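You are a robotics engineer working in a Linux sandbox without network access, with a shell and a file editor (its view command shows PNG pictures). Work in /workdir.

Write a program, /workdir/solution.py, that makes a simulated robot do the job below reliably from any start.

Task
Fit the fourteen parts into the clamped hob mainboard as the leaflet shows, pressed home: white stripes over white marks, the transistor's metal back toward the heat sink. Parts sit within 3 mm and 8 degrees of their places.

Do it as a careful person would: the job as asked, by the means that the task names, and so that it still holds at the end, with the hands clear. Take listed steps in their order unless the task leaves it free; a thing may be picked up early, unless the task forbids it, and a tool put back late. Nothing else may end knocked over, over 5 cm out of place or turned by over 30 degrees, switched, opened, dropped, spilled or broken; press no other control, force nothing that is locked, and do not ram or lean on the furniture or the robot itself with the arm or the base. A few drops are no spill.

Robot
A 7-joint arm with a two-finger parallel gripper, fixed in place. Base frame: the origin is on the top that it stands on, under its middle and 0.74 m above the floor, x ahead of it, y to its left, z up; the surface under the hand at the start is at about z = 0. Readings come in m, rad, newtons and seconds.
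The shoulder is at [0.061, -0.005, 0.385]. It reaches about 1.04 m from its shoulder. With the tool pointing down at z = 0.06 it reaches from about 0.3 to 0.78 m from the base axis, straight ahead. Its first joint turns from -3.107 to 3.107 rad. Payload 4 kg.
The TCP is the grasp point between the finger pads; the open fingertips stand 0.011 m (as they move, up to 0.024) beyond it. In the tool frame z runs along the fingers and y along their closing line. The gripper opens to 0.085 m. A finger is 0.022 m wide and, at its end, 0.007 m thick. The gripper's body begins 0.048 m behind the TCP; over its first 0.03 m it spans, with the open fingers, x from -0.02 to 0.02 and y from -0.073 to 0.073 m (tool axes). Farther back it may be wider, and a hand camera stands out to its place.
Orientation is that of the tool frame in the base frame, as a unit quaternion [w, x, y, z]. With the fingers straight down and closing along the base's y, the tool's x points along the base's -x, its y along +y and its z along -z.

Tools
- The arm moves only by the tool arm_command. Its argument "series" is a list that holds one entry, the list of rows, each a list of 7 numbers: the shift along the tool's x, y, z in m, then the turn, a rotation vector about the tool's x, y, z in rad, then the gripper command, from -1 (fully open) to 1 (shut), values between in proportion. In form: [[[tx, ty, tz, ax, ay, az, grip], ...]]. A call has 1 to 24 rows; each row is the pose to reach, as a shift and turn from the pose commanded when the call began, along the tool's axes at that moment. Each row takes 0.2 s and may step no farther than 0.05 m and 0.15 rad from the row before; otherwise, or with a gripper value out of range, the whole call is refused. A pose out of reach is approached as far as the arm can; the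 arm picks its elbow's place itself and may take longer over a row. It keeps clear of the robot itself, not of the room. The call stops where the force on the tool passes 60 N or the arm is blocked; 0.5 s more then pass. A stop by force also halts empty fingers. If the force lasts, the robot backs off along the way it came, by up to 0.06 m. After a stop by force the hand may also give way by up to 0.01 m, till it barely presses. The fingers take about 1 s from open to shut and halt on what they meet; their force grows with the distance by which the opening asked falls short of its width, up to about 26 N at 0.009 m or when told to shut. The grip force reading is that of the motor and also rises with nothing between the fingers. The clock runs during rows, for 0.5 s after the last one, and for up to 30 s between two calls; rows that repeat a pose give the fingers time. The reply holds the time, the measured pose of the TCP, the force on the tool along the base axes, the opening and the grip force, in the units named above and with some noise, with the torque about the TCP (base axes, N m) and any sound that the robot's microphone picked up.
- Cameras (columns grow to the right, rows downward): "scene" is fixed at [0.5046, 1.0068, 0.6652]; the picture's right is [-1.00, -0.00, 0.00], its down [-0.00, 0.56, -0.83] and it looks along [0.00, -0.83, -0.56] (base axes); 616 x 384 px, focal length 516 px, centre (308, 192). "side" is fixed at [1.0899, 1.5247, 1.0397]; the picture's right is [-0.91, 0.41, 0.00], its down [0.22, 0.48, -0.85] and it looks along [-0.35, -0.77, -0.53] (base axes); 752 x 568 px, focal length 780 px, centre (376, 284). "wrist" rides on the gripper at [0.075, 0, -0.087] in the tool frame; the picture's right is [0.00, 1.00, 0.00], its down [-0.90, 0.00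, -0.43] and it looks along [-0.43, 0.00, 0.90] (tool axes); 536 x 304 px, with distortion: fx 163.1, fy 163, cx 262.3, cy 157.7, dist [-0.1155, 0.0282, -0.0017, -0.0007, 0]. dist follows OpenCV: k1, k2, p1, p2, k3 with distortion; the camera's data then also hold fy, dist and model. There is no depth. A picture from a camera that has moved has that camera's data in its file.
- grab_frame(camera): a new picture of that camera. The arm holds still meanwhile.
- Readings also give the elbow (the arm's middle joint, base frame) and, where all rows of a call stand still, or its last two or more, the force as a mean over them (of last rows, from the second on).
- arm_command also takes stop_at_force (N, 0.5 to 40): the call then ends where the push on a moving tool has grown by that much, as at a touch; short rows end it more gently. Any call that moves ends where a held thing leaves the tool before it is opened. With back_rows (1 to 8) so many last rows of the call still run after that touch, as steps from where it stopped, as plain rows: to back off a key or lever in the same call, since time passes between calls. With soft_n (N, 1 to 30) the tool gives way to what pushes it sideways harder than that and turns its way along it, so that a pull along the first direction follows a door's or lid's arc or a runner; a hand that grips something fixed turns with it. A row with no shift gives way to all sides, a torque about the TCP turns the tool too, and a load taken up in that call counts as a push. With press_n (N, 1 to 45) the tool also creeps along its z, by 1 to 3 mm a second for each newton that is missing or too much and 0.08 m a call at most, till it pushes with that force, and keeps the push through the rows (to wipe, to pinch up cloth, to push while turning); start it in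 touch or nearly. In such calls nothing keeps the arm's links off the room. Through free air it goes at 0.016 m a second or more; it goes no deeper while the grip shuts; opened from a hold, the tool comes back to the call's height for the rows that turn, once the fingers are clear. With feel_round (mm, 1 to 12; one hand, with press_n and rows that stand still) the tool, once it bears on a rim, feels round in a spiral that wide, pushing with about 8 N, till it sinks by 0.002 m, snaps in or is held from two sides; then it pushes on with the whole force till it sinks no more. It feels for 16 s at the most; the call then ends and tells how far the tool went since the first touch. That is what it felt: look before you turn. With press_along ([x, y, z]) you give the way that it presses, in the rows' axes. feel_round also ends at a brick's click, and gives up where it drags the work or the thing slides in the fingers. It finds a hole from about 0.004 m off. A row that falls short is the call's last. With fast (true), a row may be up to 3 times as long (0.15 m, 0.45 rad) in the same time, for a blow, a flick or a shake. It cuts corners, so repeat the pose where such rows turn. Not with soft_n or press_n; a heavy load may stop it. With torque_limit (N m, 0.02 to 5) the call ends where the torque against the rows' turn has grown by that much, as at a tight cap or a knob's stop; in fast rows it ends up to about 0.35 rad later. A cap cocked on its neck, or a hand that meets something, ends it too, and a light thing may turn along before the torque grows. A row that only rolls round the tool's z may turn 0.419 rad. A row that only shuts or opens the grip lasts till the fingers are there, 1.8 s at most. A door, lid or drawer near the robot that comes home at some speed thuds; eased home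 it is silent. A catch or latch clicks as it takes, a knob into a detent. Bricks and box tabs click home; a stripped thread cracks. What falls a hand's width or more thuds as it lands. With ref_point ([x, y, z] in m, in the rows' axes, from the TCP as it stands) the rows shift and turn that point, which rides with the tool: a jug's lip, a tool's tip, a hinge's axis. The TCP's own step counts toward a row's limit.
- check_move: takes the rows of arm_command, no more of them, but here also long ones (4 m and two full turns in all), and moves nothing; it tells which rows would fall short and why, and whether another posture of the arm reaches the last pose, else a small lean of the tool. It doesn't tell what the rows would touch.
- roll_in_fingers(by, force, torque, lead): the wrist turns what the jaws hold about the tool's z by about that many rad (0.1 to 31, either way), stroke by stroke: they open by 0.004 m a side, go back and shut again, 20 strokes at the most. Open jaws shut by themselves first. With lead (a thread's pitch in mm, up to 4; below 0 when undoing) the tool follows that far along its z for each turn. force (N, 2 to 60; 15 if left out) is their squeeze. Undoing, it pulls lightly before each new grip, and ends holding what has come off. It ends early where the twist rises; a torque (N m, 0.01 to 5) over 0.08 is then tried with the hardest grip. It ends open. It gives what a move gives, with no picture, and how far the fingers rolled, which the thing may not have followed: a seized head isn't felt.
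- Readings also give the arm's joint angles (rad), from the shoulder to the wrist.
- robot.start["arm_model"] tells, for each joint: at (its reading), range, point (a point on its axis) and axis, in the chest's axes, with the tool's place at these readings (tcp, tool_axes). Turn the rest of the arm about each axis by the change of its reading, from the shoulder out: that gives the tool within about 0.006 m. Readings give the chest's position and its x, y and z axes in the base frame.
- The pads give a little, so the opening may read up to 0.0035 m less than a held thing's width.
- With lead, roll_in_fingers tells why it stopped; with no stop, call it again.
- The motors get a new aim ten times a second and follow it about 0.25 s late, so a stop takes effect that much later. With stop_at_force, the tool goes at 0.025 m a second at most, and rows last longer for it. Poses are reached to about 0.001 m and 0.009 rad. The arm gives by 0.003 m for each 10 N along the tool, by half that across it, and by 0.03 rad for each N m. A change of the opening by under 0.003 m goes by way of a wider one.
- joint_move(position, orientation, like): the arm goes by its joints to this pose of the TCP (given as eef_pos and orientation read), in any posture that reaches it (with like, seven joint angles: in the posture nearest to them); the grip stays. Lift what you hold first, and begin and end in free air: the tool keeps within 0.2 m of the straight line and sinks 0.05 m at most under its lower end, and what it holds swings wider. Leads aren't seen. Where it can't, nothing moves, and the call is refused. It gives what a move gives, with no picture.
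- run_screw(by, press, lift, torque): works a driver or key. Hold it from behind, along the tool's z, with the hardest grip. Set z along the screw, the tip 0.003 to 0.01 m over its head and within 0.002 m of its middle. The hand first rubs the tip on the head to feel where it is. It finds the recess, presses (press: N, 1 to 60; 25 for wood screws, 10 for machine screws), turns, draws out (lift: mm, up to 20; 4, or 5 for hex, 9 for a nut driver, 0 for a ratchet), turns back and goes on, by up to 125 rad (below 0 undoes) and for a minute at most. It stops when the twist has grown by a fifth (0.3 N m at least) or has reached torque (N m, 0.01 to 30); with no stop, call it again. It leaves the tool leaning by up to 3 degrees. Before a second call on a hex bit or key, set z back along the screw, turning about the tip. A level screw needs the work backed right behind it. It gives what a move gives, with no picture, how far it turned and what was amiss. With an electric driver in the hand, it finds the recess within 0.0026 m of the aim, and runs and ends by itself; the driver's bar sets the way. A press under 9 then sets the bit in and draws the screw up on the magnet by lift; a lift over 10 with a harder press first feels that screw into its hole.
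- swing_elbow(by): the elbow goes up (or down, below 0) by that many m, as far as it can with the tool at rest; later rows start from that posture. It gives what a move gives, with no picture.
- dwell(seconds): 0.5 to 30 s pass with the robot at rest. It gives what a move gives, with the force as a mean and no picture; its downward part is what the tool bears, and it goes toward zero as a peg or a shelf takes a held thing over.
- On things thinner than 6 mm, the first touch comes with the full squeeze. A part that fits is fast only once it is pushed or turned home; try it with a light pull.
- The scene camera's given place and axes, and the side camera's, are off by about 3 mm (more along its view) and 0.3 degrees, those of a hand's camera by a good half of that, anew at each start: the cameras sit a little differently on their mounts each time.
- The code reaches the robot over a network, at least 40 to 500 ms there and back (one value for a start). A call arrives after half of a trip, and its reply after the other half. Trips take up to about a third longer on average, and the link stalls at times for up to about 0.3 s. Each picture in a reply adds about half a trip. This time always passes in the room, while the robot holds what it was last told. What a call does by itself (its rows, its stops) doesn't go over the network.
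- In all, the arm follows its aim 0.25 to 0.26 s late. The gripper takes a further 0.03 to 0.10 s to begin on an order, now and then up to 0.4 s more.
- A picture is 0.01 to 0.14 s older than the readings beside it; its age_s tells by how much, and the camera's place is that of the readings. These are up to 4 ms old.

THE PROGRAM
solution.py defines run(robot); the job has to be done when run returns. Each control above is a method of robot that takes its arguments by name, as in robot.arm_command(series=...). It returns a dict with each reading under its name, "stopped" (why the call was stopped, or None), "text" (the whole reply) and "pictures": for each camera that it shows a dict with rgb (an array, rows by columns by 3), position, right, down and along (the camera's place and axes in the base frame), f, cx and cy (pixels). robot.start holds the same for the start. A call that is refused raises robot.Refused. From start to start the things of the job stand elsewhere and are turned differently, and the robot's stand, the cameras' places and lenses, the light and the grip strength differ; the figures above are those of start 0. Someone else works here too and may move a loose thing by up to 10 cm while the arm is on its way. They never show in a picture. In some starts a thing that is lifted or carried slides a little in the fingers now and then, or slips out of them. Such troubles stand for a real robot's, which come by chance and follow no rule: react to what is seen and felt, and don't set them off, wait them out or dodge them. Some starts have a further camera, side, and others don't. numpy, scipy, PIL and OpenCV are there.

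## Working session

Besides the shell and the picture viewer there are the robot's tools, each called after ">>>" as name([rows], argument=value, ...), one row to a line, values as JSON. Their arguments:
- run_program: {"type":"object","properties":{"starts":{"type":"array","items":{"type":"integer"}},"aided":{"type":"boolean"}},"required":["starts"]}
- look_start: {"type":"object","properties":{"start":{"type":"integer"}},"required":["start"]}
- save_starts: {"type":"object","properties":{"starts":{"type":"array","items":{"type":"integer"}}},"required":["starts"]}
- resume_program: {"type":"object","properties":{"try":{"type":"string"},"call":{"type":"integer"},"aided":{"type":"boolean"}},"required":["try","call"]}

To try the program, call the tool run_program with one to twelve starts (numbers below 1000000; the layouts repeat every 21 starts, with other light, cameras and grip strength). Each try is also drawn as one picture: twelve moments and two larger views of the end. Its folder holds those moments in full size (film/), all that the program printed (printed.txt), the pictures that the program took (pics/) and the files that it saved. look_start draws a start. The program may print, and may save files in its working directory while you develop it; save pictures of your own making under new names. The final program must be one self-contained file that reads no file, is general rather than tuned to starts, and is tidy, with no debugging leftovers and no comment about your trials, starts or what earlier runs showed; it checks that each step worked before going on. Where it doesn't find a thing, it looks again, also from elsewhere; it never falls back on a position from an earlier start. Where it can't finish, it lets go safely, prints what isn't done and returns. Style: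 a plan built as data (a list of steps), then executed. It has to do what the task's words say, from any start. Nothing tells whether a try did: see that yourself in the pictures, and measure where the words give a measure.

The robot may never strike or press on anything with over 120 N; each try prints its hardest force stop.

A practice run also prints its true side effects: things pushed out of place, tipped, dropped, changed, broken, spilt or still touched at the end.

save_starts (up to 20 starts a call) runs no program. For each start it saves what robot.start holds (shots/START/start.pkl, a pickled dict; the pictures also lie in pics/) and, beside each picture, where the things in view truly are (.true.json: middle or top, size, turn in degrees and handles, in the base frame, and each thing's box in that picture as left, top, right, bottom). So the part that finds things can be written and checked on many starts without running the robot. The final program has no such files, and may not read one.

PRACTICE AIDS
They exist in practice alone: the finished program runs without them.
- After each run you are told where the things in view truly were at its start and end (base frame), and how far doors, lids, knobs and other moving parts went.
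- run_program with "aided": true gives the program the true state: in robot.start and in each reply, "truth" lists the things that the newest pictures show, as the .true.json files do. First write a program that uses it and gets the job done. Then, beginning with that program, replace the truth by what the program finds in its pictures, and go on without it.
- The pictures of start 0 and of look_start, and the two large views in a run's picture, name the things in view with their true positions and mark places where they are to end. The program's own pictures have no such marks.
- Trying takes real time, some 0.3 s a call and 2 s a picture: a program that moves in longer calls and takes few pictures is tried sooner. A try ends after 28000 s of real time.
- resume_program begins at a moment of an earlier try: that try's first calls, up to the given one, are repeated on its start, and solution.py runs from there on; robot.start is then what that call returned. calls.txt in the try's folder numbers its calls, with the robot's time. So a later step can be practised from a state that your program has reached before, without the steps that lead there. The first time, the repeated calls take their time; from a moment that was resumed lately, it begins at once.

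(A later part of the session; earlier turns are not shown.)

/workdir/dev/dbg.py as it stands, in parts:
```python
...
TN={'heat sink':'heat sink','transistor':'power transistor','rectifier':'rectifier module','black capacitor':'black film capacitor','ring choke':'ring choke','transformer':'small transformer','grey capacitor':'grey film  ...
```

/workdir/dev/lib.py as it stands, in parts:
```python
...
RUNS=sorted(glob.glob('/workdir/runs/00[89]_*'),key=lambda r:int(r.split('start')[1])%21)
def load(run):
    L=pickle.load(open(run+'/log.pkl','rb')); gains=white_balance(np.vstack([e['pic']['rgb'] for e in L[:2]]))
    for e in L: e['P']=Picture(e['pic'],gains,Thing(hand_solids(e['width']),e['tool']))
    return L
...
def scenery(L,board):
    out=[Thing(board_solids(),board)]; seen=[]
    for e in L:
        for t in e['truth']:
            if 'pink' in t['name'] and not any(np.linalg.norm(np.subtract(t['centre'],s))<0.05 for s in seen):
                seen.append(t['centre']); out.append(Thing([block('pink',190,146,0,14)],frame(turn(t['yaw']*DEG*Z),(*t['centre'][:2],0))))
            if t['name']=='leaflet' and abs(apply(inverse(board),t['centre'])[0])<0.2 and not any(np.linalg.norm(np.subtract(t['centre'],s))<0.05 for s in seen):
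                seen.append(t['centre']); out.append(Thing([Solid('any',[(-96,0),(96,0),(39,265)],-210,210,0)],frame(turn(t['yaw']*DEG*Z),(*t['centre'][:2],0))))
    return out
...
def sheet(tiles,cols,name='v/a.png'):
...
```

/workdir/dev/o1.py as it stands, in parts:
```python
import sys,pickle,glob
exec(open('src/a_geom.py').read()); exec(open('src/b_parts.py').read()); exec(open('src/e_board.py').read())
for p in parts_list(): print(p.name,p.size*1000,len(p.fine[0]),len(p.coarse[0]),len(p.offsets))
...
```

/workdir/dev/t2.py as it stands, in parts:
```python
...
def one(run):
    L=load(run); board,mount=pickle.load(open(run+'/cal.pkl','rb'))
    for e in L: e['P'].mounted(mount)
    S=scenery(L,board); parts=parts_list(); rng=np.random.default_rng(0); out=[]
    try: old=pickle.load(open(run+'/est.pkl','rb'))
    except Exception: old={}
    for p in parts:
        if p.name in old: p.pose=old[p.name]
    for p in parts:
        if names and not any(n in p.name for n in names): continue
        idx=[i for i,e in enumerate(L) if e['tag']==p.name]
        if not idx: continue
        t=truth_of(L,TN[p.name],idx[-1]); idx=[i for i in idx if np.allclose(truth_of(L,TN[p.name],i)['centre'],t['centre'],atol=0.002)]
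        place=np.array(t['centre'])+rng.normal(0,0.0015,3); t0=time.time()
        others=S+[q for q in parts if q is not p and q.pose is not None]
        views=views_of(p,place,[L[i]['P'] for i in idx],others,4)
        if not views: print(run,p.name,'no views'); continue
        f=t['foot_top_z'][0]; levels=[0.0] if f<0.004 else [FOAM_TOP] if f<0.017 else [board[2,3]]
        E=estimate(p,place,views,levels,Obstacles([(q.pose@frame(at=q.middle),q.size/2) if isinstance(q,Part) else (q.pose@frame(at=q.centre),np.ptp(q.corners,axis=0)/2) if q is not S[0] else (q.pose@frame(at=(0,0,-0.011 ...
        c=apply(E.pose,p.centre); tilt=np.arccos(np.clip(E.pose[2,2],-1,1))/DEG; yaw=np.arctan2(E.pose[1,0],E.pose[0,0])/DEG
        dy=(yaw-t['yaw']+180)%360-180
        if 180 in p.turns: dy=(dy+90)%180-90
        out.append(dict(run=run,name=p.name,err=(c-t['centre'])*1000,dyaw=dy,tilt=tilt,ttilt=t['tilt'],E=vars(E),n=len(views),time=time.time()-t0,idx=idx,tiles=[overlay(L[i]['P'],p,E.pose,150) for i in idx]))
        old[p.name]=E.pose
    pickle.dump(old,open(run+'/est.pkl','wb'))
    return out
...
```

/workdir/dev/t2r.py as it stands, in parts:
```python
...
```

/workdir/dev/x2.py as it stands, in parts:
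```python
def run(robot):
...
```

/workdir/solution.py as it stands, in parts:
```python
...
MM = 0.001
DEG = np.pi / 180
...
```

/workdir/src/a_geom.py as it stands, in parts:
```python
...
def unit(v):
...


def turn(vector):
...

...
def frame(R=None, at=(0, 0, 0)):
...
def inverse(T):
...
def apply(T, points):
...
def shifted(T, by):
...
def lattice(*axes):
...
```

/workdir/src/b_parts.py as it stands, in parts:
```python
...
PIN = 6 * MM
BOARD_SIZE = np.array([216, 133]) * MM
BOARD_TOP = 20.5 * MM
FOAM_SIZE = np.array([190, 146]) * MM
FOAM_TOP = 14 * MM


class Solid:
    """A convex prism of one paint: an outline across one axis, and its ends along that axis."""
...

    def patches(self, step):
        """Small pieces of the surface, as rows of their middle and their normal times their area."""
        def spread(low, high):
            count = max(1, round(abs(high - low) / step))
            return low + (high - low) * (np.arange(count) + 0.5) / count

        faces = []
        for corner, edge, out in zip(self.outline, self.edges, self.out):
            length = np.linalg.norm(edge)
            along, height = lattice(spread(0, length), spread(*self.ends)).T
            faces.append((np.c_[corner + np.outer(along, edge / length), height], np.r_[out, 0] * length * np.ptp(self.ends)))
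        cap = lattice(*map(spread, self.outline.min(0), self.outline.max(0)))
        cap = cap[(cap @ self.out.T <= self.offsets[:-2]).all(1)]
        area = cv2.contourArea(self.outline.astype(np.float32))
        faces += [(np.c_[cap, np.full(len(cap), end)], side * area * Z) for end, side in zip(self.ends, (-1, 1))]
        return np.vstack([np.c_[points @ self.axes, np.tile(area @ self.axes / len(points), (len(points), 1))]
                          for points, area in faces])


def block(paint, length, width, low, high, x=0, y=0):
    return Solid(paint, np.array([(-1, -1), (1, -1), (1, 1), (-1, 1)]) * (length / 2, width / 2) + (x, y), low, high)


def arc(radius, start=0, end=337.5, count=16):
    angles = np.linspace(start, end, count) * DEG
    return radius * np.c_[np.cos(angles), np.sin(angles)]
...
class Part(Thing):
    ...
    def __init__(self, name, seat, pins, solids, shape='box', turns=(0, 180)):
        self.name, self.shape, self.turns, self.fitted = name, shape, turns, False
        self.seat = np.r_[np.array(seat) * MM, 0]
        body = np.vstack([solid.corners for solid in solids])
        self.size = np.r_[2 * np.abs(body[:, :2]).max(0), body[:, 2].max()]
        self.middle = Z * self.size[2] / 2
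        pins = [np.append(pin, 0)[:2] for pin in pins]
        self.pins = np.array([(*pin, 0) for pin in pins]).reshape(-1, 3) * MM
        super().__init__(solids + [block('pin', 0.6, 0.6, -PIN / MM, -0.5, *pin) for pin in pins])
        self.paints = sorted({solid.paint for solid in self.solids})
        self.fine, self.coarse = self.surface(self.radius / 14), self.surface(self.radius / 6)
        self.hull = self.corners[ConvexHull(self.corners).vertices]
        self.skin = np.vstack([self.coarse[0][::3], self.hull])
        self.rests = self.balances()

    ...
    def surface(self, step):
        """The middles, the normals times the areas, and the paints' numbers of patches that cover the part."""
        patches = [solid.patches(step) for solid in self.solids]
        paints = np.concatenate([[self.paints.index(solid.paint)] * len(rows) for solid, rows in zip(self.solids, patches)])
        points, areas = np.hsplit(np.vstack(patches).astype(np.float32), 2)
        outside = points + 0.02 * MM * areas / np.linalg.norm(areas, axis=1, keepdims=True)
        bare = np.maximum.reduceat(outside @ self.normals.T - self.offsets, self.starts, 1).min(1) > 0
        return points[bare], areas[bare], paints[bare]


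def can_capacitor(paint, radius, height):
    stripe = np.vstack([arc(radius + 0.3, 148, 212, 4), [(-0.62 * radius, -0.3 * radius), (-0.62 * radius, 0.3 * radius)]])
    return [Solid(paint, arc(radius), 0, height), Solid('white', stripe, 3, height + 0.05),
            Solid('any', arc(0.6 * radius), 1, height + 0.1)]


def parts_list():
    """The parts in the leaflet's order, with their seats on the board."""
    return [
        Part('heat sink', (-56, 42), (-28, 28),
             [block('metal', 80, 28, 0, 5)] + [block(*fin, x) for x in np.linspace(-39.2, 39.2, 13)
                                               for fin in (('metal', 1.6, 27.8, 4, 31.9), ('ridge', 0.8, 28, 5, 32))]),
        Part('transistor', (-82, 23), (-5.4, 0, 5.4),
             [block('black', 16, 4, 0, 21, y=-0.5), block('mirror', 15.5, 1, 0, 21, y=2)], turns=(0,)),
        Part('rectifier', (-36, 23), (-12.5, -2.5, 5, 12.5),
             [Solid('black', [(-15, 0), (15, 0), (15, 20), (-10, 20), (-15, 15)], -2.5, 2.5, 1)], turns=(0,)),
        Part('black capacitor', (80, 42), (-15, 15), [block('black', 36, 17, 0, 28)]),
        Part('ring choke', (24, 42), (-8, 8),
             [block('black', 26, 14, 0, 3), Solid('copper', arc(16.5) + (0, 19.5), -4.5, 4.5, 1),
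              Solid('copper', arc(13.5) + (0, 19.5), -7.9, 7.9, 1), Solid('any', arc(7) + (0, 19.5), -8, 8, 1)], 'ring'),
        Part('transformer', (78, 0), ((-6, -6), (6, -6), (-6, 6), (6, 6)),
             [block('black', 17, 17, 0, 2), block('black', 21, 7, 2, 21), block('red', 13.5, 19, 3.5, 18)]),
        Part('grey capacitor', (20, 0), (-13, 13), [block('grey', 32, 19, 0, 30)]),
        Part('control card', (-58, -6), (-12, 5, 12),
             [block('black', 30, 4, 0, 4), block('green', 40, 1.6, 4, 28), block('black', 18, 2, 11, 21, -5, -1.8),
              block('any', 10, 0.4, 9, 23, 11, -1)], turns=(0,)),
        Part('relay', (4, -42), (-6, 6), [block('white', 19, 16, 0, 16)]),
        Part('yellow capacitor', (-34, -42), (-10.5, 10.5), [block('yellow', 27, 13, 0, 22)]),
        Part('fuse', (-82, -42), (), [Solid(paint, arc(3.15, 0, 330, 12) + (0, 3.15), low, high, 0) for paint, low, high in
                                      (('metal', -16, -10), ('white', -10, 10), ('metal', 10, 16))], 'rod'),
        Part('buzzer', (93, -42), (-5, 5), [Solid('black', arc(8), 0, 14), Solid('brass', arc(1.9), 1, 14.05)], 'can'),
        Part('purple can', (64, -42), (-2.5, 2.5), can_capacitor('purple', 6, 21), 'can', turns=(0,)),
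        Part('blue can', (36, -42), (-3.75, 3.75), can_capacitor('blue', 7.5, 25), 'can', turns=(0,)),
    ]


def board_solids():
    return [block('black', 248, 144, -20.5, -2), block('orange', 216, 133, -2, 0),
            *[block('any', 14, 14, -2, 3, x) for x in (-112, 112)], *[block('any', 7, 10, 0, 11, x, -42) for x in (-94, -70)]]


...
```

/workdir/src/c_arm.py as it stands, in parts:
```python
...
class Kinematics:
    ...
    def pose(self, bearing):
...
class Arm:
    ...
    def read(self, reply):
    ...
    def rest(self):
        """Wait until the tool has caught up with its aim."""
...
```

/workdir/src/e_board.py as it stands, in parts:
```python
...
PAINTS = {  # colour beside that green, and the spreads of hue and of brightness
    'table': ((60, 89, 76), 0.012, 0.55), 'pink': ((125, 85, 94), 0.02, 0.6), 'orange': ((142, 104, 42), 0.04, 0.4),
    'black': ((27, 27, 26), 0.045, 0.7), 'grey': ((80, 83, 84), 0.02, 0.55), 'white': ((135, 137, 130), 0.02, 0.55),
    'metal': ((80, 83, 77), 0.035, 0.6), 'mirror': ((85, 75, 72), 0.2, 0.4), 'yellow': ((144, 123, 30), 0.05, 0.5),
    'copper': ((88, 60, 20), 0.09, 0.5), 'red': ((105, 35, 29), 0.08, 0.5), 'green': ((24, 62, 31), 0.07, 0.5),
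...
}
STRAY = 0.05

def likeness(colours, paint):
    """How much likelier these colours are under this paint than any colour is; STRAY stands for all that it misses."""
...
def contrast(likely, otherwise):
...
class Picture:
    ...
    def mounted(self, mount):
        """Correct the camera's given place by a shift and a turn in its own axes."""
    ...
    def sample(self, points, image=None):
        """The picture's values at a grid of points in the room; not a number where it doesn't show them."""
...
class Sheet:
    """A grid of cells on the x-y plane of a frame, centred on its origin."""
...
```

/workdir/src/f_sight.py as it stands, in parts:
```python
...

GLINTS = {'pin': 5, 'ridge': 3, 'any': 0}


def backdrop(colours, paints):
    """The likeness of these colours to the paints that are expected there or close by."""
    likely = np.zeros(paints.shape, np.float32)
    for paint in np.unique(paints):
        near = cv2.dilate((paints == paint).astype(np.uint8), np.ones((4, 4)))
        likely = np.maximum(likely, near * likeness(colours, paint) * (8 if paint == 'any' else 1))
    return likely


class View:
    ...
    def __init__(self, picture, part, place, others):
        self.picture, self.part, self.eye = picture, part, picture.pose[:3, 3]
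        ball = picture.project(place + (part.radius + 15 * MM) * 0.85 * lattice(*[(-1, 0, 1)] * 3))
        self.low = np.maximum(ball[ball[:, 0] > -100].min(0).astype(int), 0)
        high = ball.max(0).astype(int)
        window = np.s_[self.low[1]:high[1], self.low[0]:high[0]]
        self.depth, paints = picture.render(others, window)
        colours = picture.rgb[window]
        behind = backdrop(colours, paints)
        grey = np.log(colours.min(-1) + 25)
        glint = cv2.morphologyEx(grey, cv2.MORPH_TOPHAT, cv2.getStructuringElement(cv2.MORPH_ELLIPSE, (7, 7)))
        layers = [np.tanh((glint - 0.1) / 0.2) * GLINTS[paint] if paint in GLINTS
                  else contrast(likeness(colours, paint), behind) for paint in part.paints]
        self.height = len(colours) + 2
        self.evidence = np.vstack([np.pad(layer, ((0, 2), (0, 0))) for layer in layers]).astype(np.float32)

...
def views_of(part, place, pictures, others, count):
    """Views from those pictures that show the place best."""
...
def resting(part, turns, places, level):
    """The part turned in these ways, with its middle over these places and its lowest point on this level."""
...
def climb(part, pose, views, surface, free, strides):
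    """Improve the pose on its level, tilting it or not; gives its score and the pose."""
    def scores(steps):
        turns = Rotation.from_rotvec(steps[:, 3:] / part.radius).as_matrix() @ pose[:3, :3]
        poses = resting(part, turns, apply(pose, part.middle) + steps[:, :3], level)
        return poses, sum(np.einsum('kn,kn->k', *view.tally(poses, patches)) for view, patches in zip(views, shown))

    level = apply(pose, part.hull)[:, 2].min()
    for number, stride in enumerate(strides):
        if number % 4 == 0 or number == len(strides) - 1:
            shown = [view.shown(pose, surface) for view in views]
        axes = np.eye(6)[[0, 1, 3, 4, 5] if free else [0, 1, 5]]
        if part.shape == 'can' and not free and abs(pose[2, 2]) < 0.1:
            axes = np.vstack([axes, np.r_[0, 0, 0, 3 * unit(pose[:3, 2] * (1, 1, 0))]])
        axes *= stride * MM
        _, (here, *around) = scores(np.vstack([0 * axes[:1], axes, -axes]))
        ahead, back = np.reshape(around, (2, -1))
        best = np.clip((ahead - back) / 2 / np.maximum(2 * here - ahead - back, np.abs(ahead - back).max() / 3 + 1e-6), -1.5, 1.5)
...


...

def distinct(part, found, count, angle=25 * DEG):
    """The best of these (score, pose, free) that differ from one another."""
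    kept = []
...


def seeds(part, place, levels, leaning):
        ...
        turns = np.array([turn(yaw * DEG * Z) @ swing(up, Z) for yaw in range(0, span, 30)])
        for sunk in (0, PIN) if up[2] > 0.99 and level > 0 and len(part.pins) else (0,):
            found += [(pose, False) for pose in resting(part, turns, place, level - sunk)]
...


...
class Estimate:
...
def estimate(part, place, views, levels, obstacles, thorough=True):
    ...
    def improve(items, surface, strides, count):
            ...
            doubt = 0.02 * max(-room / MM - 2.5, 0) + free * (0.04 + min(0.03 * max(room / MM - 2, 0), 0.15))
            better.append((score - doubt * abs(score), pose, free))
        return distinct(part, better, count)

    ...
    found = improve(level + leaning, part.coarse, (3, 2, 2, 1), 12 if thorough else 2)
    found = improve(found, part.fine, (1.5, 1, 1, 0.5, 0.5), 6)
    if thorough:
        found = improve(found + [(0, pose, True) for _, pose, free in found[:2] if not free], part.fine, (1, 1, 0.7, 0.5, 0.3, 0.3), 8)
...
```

View /workdir/v/a.png

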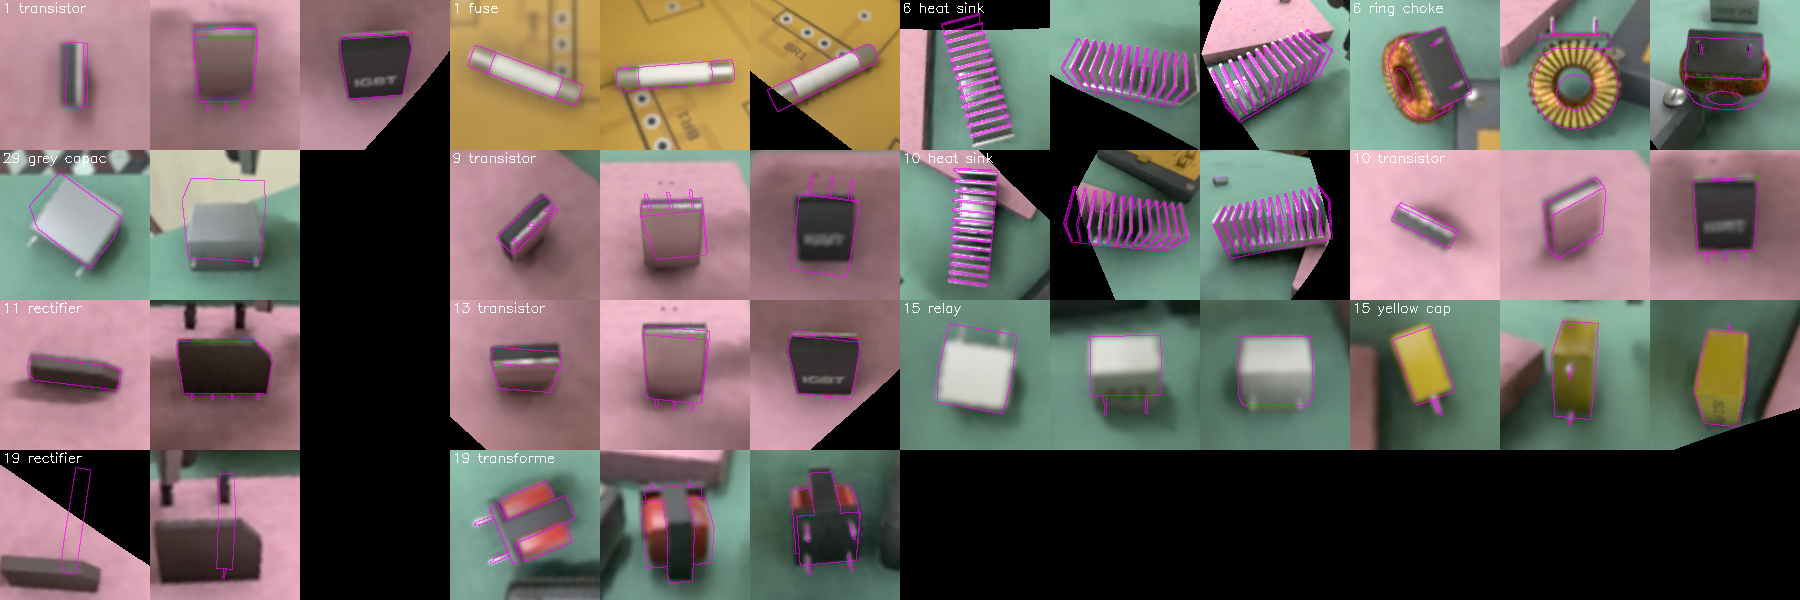

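```bash
cd /workdir; python - <<'E'
s=open('src/b_parts.py').read()
s=s.replace("block('mirror', 15.5, 1, 0, 21, y=2)]","block('any', 15.5, 1, 0, 20.9, y=2), block('ridge', 15, 0.6, 20, 21, y=2)]")
s=s.replace("Solid('black', [(-15, 0)","Solid('brown', [(-15, 0)")
a=s.index("    def patches"); b=s.index("def block")
s=s[:a]+'''    def patches(self, step):
        """Small pieces of the faces, and strips along their edges, as rows of middle and normal times area."""
        def spread(low, high):
            count = max(1, round(abs(high - low) / step))
            return low + (high - low) * (np.arange(count) + 0.5) / count

        def rows(flat, heights, normal, area):
            points = np.array([(*point, height) for point in flat for height in heights])
            return np.c_[points @ self.axes, np.tile(normal @ self.axes * area / len(points), (len(points), 1))]

        cap = lattice(*map(spread, self.outline.min(0), self.outline.max(0)))
        cap = cap[(cap @ self.out.T <= self.offsets[:-2]).all(1)]
        lids, heights, tall = list(zip(self.ends[:, None], (-Z, Z))), spread(*self.ends), np.ptp(self.ends)
        faces, strips = [rows(cap, end, way, cv2.contourArea(np.float32(self.outline))) for end, way in lids], []
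        for i, (corner, edge) in enumerate(zip(self.outline, self.edges)):
            length, out = np.linalg.norm(edge), np.r_[self.out[i], 0]
            line = corner + np.outer(spread(0, length), edge / length)
            faces.append(rows(line, heights, out, length * tall))
            strips += [rows(line, end, normal, length * MM) for end, way in lids for normal in (way, out)]
            if self.out[i] @ self.out[i - 1] < 0.8:
                strips += [rows([corner], heights, np.r_[self.out[k], 0], tall * MM) for k in (i, i - 1)]
        return [(self.paint, np.vstack(faces))] + [('edge', np.vstack(strips))] * (self.paint in SHARP)


'''+s[b:]
s=s.replace("FOAM_TOP = 14 * MM\n","FOAM_TOP = 14 * MM\nSHARP = ('black', 'brown', 'grey', 'white', 'yellow', 'green', 'blue', 'purple')\n")
s=s.replace("sorted({solid.paint for solid in self.solids})","sorted({'edge'} | {solid.paint for solid in self.solids})")
s=s.replace("""        patches = [solid.patches(step) for solid in self.solids]
        paints = np.concatenate([[self.paints.index(solid.paint)] * len(rows) for solid, rows in zip(self.solids, patches)])
        points, areas = np.hsplit(np.vstack(patches).astype(np.float32), 2)
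""","""        patches = [item for solid in self.solids for item in solid.patches(step)]
        paints = np.concatenate([[self.paints.index(paint)] * len(rows) for paint, rows in patches])
        points, areas = np.hsplit(np.vstack([rows for _, rows in patches]).astype(np.float32), 2)
""")
s=s.replace("self.skin = np.vstack([self.coarse[0][::3], self.hull])","self.skin = np.vstack([self.coarse[0][::4], self.hull])")
open('src/b_parts.py','w').write(s)
s=open('src/e_board.py').read()
s=s.replace("'mirror': ((85, 75, 72), 0.2, 0.4)","'brown': ((31, 24, 22), 0.04, 0.6)").replace("'pink': ((125, 85, 94), 0.02, 0.6)","'pink': ((135, 92, 102), 0.02, 0.45)").replace("STRAY = 0.05","STRAY = 0.15")
open('src/e_board.py','w').write(s)
s=open('src/f_sight.py').read()
s=s.replace("GLINTS = {'pin': 5, 'ridge': 3, 'any': 0}\n\n\n","")
s=s.replace("    return likely\n","    return likely + 2 * STRAY\n")
a=s.index("        grey = np.log(colours.min"); b=s.index("        self.height = len")
s=s[:a]+'''        level = np.log(colours + 25)
        glint = cv2.morphologyEx(level.min(-1), cv2.MORPH_TOPHAT, cv2.getStructuringElement(cv2.MORPH_ELLIPSE, (7, 7)))
        glint = np.tanh((glint - 0.1) / 0.2)
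        slope = np.sqrt(sum((np.gradient(level, axis=axis) ** 2).mean(-1) for axis in (0, 1)))
        marks = {'pin': 5 * glint, 'ridge': 3 * glint, 'edge': np.log(0.3 + slope / 0.06), 'any': 0 * glint}
        layers = [marks[paint] if paint in marks else contrast(likeness(colours, paint), behind) for paint in part.paints]
'''+s[b:]
s=s.replace("""    found = improve(found, part.fine, (1.5, 1, 1, 0.5, 0.5), 6)
""","""    hops = [(0, pose @ frame(at=X * way * part.size[0] / 12), free) for _, pose, free in found[:2] for way in (-1, 1)]
    found = improve(found + hops * ('ridge' in part.paints), part.fine, (1.5, 1, 1, 0.5, 0.5), 6)
""")
open('src/f_sight.py','w').write(s)
E
time timeout 570 python dev/t2.py 1,2,3,6,7,29,9,10,11,13,15,19
```

```text
1   transistor       [-0.4 -2.4 -0.5] dyaw -0 tilt 0/0 match 0.56 lead 0.035  3 4.1 WRONG
1   ring choke       [-1.4  0.1  0.8] dyaw -7 tilt 49/49 match 0.52 lead 0.041 LEAN 3 4.1 WRONG
1   fuse             [-0.6 -0.9  2.2] dyaw 1 tilt 30/0 match 0.61 lead 0.609 LEAN 3 1.7 WRONG
2   relay            [0.2 0.5 6.2] dyaw -2 tilt 174/0 match 0.75 lead 0.008 LEAN 3 3.3 WRONG
3   purple can       [-0.4  0.8  1.4] dyaw 1 tilt 96/90 match 0.78 lead 0.078  3 2.1 WRONG
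6   ring choke       [ 0.5 -1.6 -1. ] dyaw -0 tilt 156/148 match 0.47 lead 0.252 LEAN 3 3.9 WRONG
7   heat sink        [ 1.4 -1.4  0. ] dyaw -1 tilt 90/90 match 0.63 lead 0.075  3 7.0 WRONG
7   transformer      [1.5 1.4 0.5] dyaw 6 tilt 43/44 match 0.52 lead 0.105 LEAN 3 3.7 WRONG
29  transformer      [ 0.7  1.8 -0.5] dyaw 0 tilt 90/90 match 0.68 lead 0.219  2 2.0 WRONG
10  heat sink        [ 2.2 -1.1  2.1] dyaw 2 tilt 17/9 match 0.47 lead 0.038 LEAN 3 6.4 WRONG
10  transistor       [ 1.6 -1.1 -0.5] dyaw 2 tilt 0/0 match 0.65 lead 0.059  3 2.6 WRONG
11  grey capacitor   [-0.1 -4.6  4.6] dyaw -0 tilt 131/48 match 0.76 lead 0.026 LEAN 3 3.4 WRONG
15  transistor       [-0.1 -2.5 -0.4] dyaw 0 tilt 3/0 match 0.39 lead 0.025 LEAN 3 3.9 WRONG
15  yellow capacitor [-0.1 -1.2 -0.5] dyaw 81 tilt 90/90 match 0.69 lead 0.027  3 4.0 WRONG
15  purple can       [-0.3 -0.7  1.4] dyaw 1 tilt 96/90 match 0.56 lead 0.074  3 2.5 WRONG
19  transformer      [ 0.3  0.5 -0.5] dyaw -84 tilt 90/90 match 0.54 lead 0.274  3 4.5 WRONG
heat sink        err 0.8 match [0.47 0.65 0.79] lead [0.038 0.116 0.194] lean 1 t 5.3
transistor       err 1.0 match [0.39 0.42 0.53] lead [0.025 0.038 0.06 ] lean 6 t 3.5
rectifier        err 0.7 match [0.45 0.51 0.57] lead [0.032 0.05  0.054] lean 4 t 3.0
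black capacitor  err 0.7 match [0.51 0.54 0.57] lead [0.001 0.015 0.017] lean 1 t 2.8
ring choke       err 1.0 match [0.45 0.48 0.52] lead [0.027 0.097 0.142] lean 3 t 2.7
transformer      err 1.1 match [0.46 0.49 0.52] lead [0.105 0.252 0.297] lean 1 t 2.9
grey capacitor   err 1.0 match [0.66 0.72 0.76] lead [0.007 0.012 0.018] lean 2 t 2.5
control card     err 1.1 match [0.46 0.52 0.57] lead [0.108 0.141 0.181] lean 6 t 3.8
relay            err 0.8 match [0.75 0.78 0.83] lead [0.008 0.021 0.032] lean 1 t 2.2
yellow capacitor err 0.9 match [0.53 0.7  0.75] lead [0.022 0.024 0.03 ] lean 0 t 2.3
fuse             err 0.9 match [0.55 0.62 0.72] lead [0.53  0.647 0.727] lean 1 t 1.2
buzzer           err 0.7 match [0.44 0.48 0.52] lead [0.    0.002 0.005] lean 0 t 2.5
purple can       err 0.7 match [0.56 0.71 0.78] lead [0.066 0.079 0.088] lean 0 t 2.3
blue can         err 1.3 match [0.59 0.65 0.72] lead [0.013 0.047 0.088] lean 0 t 2.6
real	4m21.713s
user	8m19.382s
sys	0m3.026s
```

View /workdir/v/a.png

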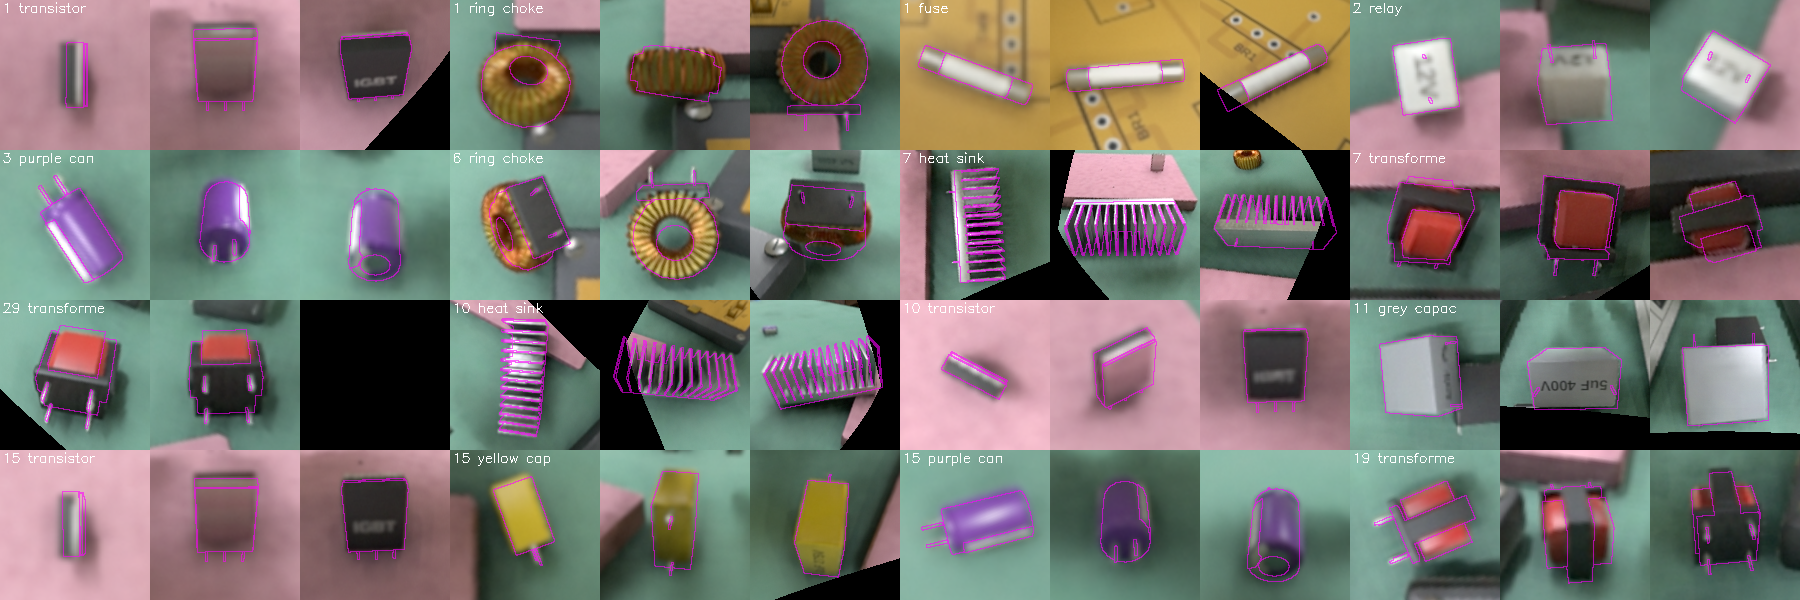

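```bash
cd /workdir; python - <<'E'
s=open('src/b_parts.py').read()
import re
s=s.replace("def can_capacitor","""def printed_box(paint, length, width, height):
    return [block(paint, length, width, 0, height), block('print', 0.65 * length, 4.5, height - 0.1, height + 0.05)]


def can_capacitor""")
s=re.sub(r"\[block\('(black|grey|white|yellow)', (\d+), (\d+), 0, (\d+)\)\]",r"printed_box('\1', \2, \3, \4)",s)
open('src/b_parts.py','w').write(s)
s=open('src/f_sight.py').read()
s=s.replace("""        marks = {'pin': 5 * glint, 'ridge': 3 * glint, 'edge': np.log(0.3 + slope / 0.06), 'any': 0 * glint}
""","""        edge = np.log(0.3 + slope / 0.06)
        marks = {'pin': 5 * glint, 'ridge': 3 * glint, 'edge': edge, 'print': 1 + edge, 'any': 0 * edge}
""")
s=s.replace("""        turns = Rotation.from_rotvec(steps[:, 3:] / part.radius).as_matrix() @ pose[:3, :3]
        poses = resting(part, turns, apply(pose, part.middle) + steps[:, :3], level)
""","""        spins, rolls = (Rotation.from_rotvec(way / part.radius).as_matrix() for way in (steps[:, 3:6], steps[:, 6:] * 3 * Z))
        poses = resting(part, spins @ pose[:3, :3] @ rolls, apply(pose, part.middle) + steps[:, :3], level)
""")
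s=s.replace("""        axes = np.eye(6)[[0, 1, 3, 4, 5] if free else [0, 1, 5]]
        if part.shape == 'can' and not free and abs(pose[2, 2]) < 0.1:
            axes = np.vstack([axes, np.r_[0, 0, 0, 3 * unit(pose[:3, 2] * (1, 1, 0))]])
        axes *= stride * MM
""","""        axes = np.eye(7)[[0, 1, 5] + [3, 4] * free + [6] * bool(part.shape == 'can' and abs(pose[2, 2]) < 0.9)] * stride * MM
""")
s=s.replace("""            better.append((score - doubt * abs(score), pose, free))
""","""            if not free or lean_of(part, pose) > 6 * DEG:
                better.append((score - doubt * abs(score), pose, free))
""")
s=s.replace("def distinct(","""def lean_of(part, pose):
    \"\"\"By how much the pose is off the nearest way of lying on a level surface.\"\"\"
    up = pose[2, :3]
    if part.shape == 'rod':
        return np.arcsin(min(abs(up[0]), 1))
    if part.shape == 'can':
        return min(abs(np.arccos(np.clip(up[2], -1, 1)) - np.arccos(rest[2])) for rest in part.rests)
    return np.arccos(min(1, max(turn(angle * DEG * Z) @ rest @ up for rest in part.rests for angle in part.turns)))


def distinct(""")
open('src/f_sight.py','w').write(s)
E
cat > dev/t4.py <<'E'
exec(open('/workdir/dev/lib.py').read())
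from multiprocessing import Pool
R=pickle.load(open('v/R.pkl','rb'))
def one(run):
    parts={p.name:p for p in parts_list()}; tiles=[]
    L=load(run); board,mount=pickle.load(open(run+'/cal.pkl','rb')); S=scenery(L,board); out=[]
    for e in L: e['P'].mounted(mount)
    for r in R:
        if r['run']!=run or r['E']['leaning'] or r['n']<3: continue
        p=parts[r['name']]; pose=r['E']['pose']; c=apply(pose,p.middle)
        if p.name=='transistor':
            for i in r['idx'][:1]: tiles.append(np.nan_to_num(L[i]['P'].sample(Sheet(shifted(pose,Z*0.021),(0.024,0.016),0.0001).points)).clip(0,255).astype(np.uint8)[::-1].copy())
            for y in (-2.5,2.5): tiles[-1][int(80-y*10),::3]=(255,0,255)
        views=views_of(p,c,[L[i]['P'] for i in r['idx']],S,3)
        zs=np.arange(-1.5,2.6,0.5); sc=[climb(p,shifted(pose,Z*z*MM),views,p.fine,False,(0.5,0.3))[0] for z in zs]
        out.append('%s %.1f'%(p.name[:3],zs[np.argmax(sc)]))
    print(run[-7:],round(board[2,3]*1000-20,1),'|',' '.join(out),'| med',np.median([float(o.split()[1]) for o in out]))
    return tiles
with Pool(2) as pool: T=sum(pool.map(one,sorted({r['run'] for r in R}),1),[])
sheet(T,6)
E
python dev/t4.py
```

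```text
start10 0.5 | tra 0.5 rec 0.5 rin 1.0 tra 0.5 yel 1.0 fus 1.5 buz 0.0 pur 1.0 blu 1.0 | med 1.0
start11 0.9 | hea 1.5 bla 0.0 rin 1.0 tra 0.5 rel 0.0 yel 0.5 fus 0.5 buz 0.5 pur 0.5 blu 1.0 | med 0.5
_start3 0.7 | hea 2.0 tra 1.0 bla 0.5 rin 1.5 tra 0.5 gre 0.5 con 1.0 rel 0.0 yel 0.5 fus 0.0 buz 1.0 pur 0.5 blu 1.0 | med 0.5
start13 1.1 | hea 2.0 bla 0.5 rin 2.0 tra 0.5 gre 1.0 rel 0.5 yel 1.5 fus 0.5 buz 0.5 pur 0.5 blu 1.0 | med 0.5
start19 0.7 | bla 0.0 rin 1.5 tra 1.5 gre 1.0 con 1.0 rel 0.0 yel 0.5 fus 0.0 buz 0.0 pur 0.5 blu 0.5 | med 0.5
_start6 1.4 | hea 2.0 rec 1.5 bla 1.5 tra 1.0 gre 1.0 rel 1.0 yel 1.0 fus 1.5 buz 1.5 pur 1.5 blu 1.5 | med 1.5
_start1 1.1 | hea 2.0 tra 1.0 bla 0.5 tra 0.5 gre 1.0 con 1.5 rel 0.5 yel 1.0 buz 1.0 pur 1.5 blu 1.0 | med 1.0
_start2 0.3 | hea 1.5 tra 0.5 rec 0.5 bla 0.0 rin 1.0 tra 0.0 gre 0.0 con 0.5 yel 0.5 fus 1.5 buz 0.5 pur 0.5 | med 0.5
_start7 1.1 | hea 2.0 tra 2.0 bla 1.5 rin 2.0 rel 0.5 yel 1.0 fus 1.5 buz 1.5 pur 1.5 blu 1.5 | med 1.5
start15 1.1 | hea 2.0 bla 1.0 rin 2.0 tra 1.0 gre 1.0 rel 1.0 yel 1.0 fus 2.0 buz 1.0 pur 1.0 blu 0.5 | med 1.0
start29 0.6 | hea 1.0 tra 1.0 bla -0.5 rin 1.0 con 1.5 rel 0.5 yel 0.5 fus 0.5 buz 0.5 pur 0.5 blu 0.5 | med 0.5
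_start9 1.2 | rec 1.0 bla 0.5 tra 1.0 gre 1.0 rel 0.5 yel 1.5 buz 0.5 pur 1.0 blu 0.5 | med 1.0
```

View /workdir/v/a.png

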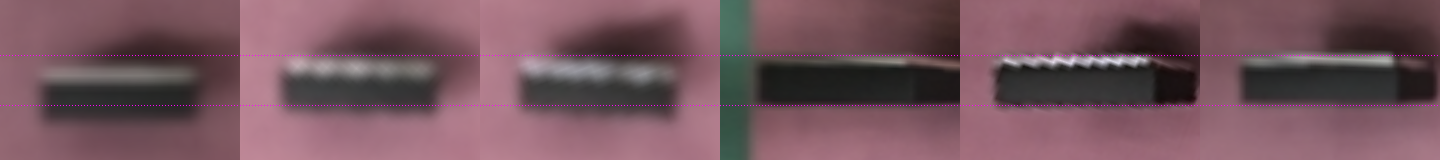

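```bash
cd /workdir; python - <<'E'
s=open('src/b_parts.py').read()
s=s.replace("[block('black', 16, 4, 0, 21, y=-0.5), block('any', 15.5, 1, 0, 20.9, y=2), block('ridge', 15, 0.6, 20, 21, y=2)]","[block('black', 16, 3.6, 0, 21, y=-0.7), block('any', 15.5, 1.4, 0, 20.9, y=1.8), block('ridge', 15, 0.6, 20, 21, y=1.8)]")
s=s.replace("BOARD_TOP = 20.5 * MM","BOARD_TOP = 20 * MM").replace("block('black', 248, 144, -20.5, -2)","block('black', 248, 144, -20, -2)")
open('src/b_parts.py','w').write(s)
s=open('dev/t2.py').read()
s=s.replace("levels=[0.0] if f<0.004 else [FOAM_TOP] if f<0.017 else [board[2,3]]","levels=[board[2,3]-0.02+(0.0 if f<0.004 else FOAM_TOP if f<0.017 else 0.02)]").replace("err=(c-t['centre'])*1000","err=(c-t['centre']-Z*(board[2,3]-0.02))*1000")
open('dev/t2.py','w').write(s)
s=open('src/f_sight.py').read()
s=s.replace("level > 0 and len(part.pins)","level > PIN and len(part.pins)")
open('src/f_sight.py','w').write(s)
s=open('dev/lib.py').read()
s=s.replace("frame(turn(t['yaw']*DEG*Z),(*t['centre'][:2],0))","frame(turn(t['yaw']*DEG*Z),(*t['centre'][:2],board[2,3]-0.02))")
open('dev/lib.py','w').write(s)
E
python - <<'E'
exec(open('/workdir/dev/lib.py').read())
for run in RUNS+sorted(glob.glob('/workdir/runs/007*')):
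    L=pickle.load(open(run+'/log.pkl','rb')); last={}
    for i,e in enumerate(L):
        for t in e['truth']:
            if t['name'] in TN.values():
                if t['name'] in last and '007' not in run:
                    j,c=last[t['name']]
                    if np.linalg.norm(np.subtract(c,t['centre']))>0.004:
                        print(run[-8:],t['name'],'moved',np.linalg.norm(np.subtract(c,t['centre'])).round(3),'tilt',t['tilt'],'between pictures',j,i,'| new place shown in picture tagged',e['tag'])
                last[t['name']]=(i,t['centre'])
    b=pickle.load(open(run+'/cal.pkl','rb'))[0] if '007' not in run else None
    if b is not None and run.split('start')[1] in ('11','13','38','9','16'):
        D={}
        for e in L:
            for t in e['truth']:
                if t['name'] not in TN.values() and 'pink' not in t['name']: D[t['name'],round(t['centre'][0],1)]=(apply(inverse(b),t['centre'])[:2].round(2).tolist(),t['foot_top_z'][1])
        print(run[-8:],[(k[0][:8],v) for k,v in D.items() if v[0][0]<0.62 or 'leaf' in k[0]])
E
time timeout 570 python dev/t2.py 21,26,35,16,38,20,1,2,10,11,15,19
```

```text
_start21 heat sink moved 0.094 tilt 23 between pictures 40 41 | new place shown in picture tagged heat sink
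9_start9 [('leaflet', ([0.02, 0.25], 0.265)), ('ring gea', ([0.53, 0.07], 0.016)), ('sun gear', ([0.54, -0.05], 0.08))]
_start11 buzzer moved 0.058 tilt 90 between pictures 16 17 | new place shown in picture tagged buzzer
_start11 [('leaflet', ([-0.03, 0.27], 0.265)), ('ring gea', ([0.53, 0.06], 0.016)), ('sun gear', ([0.51, 0.01], 0.047))]
_start13 blue can capacitor moved 0.086 tilt 90 between pictures 19 20 | new place shown in picture tagged relay
_start13 [('leaflet', ([0.02, 0.27], 0.265)), ('ring gea', ([0.54, 0.07], 0.016)), ('sun gear', ([0.54, -0.05], 0.08))]
_start16 [('leaflet', ([-0.04, 0.25], 0.265)), ('ring gea', ([0.53, 0.06], 0.016)), ('sun gear', ([0.54, -0.05], 0.08))]
_start38 blue can capacitor moved 0.099 tilt 90 between pictures 21 22 | new place shown in picture tagged blue can
_start38 [('leaflet', ([-0.0, 0.26], 0.265)), ('ring gea', ([0.53, 0.06], 0.016)), ('sun gear', ([0.54, -0.05], 0.08))]
21  heat sink        [ 3.6  0.2 -4. ] dyaw -0 tilt 90/23 match 0.29 lead 0.047  1 1.5 WRONG
1   ring choke       [-0.4 -0.8  0.1] dyaw 6 tilt 53/49 match 0.52 lead 0.054 LEAN 3 3.7 WRONG
15  yellow capacitor [ 0.3 -1.  -0.5] dyaw 81 tilt 90/90 match 0.71 lead 0.027  3 3.5 WRONG
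19  transformer      [ 0.3  0.4 -0.5] dyaw -85 tilt 90/90 match 0.56 lead 0.278  3 4.0 WRONG
heat sink        err 0.7 match [0.29 0.56 0.75] lead [0.047 0.136 0.209] lean 1 t 5.0
transistor       err 1.1 match [0.45 0.47 0.58] lead [0.047 0.074 0.092] lean 0 t 3.8
rectifier        err 0.6 match [0.48 0.52 0.58] lead [0.041 0.05  0.052] lean 0 t 3.3
black capacitor  err 0.8 match [0.51 0.57 0.62] lead [0.021 0.023 0.027] lean 1 t 3.1
ring choke       err 0.9 match [0.48 0.49 0.51] lead [0.054 0.14  0.157] lean 1 t 2.9
transformer      err 0.9 match [0.44 0.5  0.53] lead [0.161 0.249 0.274] lean 0 t 3.1
grey capacitor   err 0.7 match [0.67 0.72 0.77] lead [0.014 0.023 0.026] lean 2 t 2.6
control card     err 0.6 match [0.48 0.52 0.54] lead [0.132 0.154 0.18 ] lean 0 t 4.0
relay            err 0.7 match [0.77 0.8  0.82] lead [0.01  0.021 0.044] lean 0 t 2.5
yellow capacitor err 0.9 match [0.57 0.7  0.74] lead [0.01  0.035 0.047] lean 0 t 2.3
fuse             err 0.8 match [0.55 0.63 0.8 ] lead [0.414 0.618 0.797] lean 0 t 1.1
buzzer           err 0.6 match [0.46 0.48 0.5 ] lead [0.    0.001 0.002] lean 0 t 2.5
purple can       err 0.6 match [0.6  0.69 0.8 ] lead [0.054 0.086 0.093] lean 0 t 2.5
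blue can         err 0.7 match [0.59 0.66 0.72] lead [0.053 0.076 0.105] lean 0 t 2.7
real	4m31.126s
user	8m32.651s
sys	0m3.023s
```

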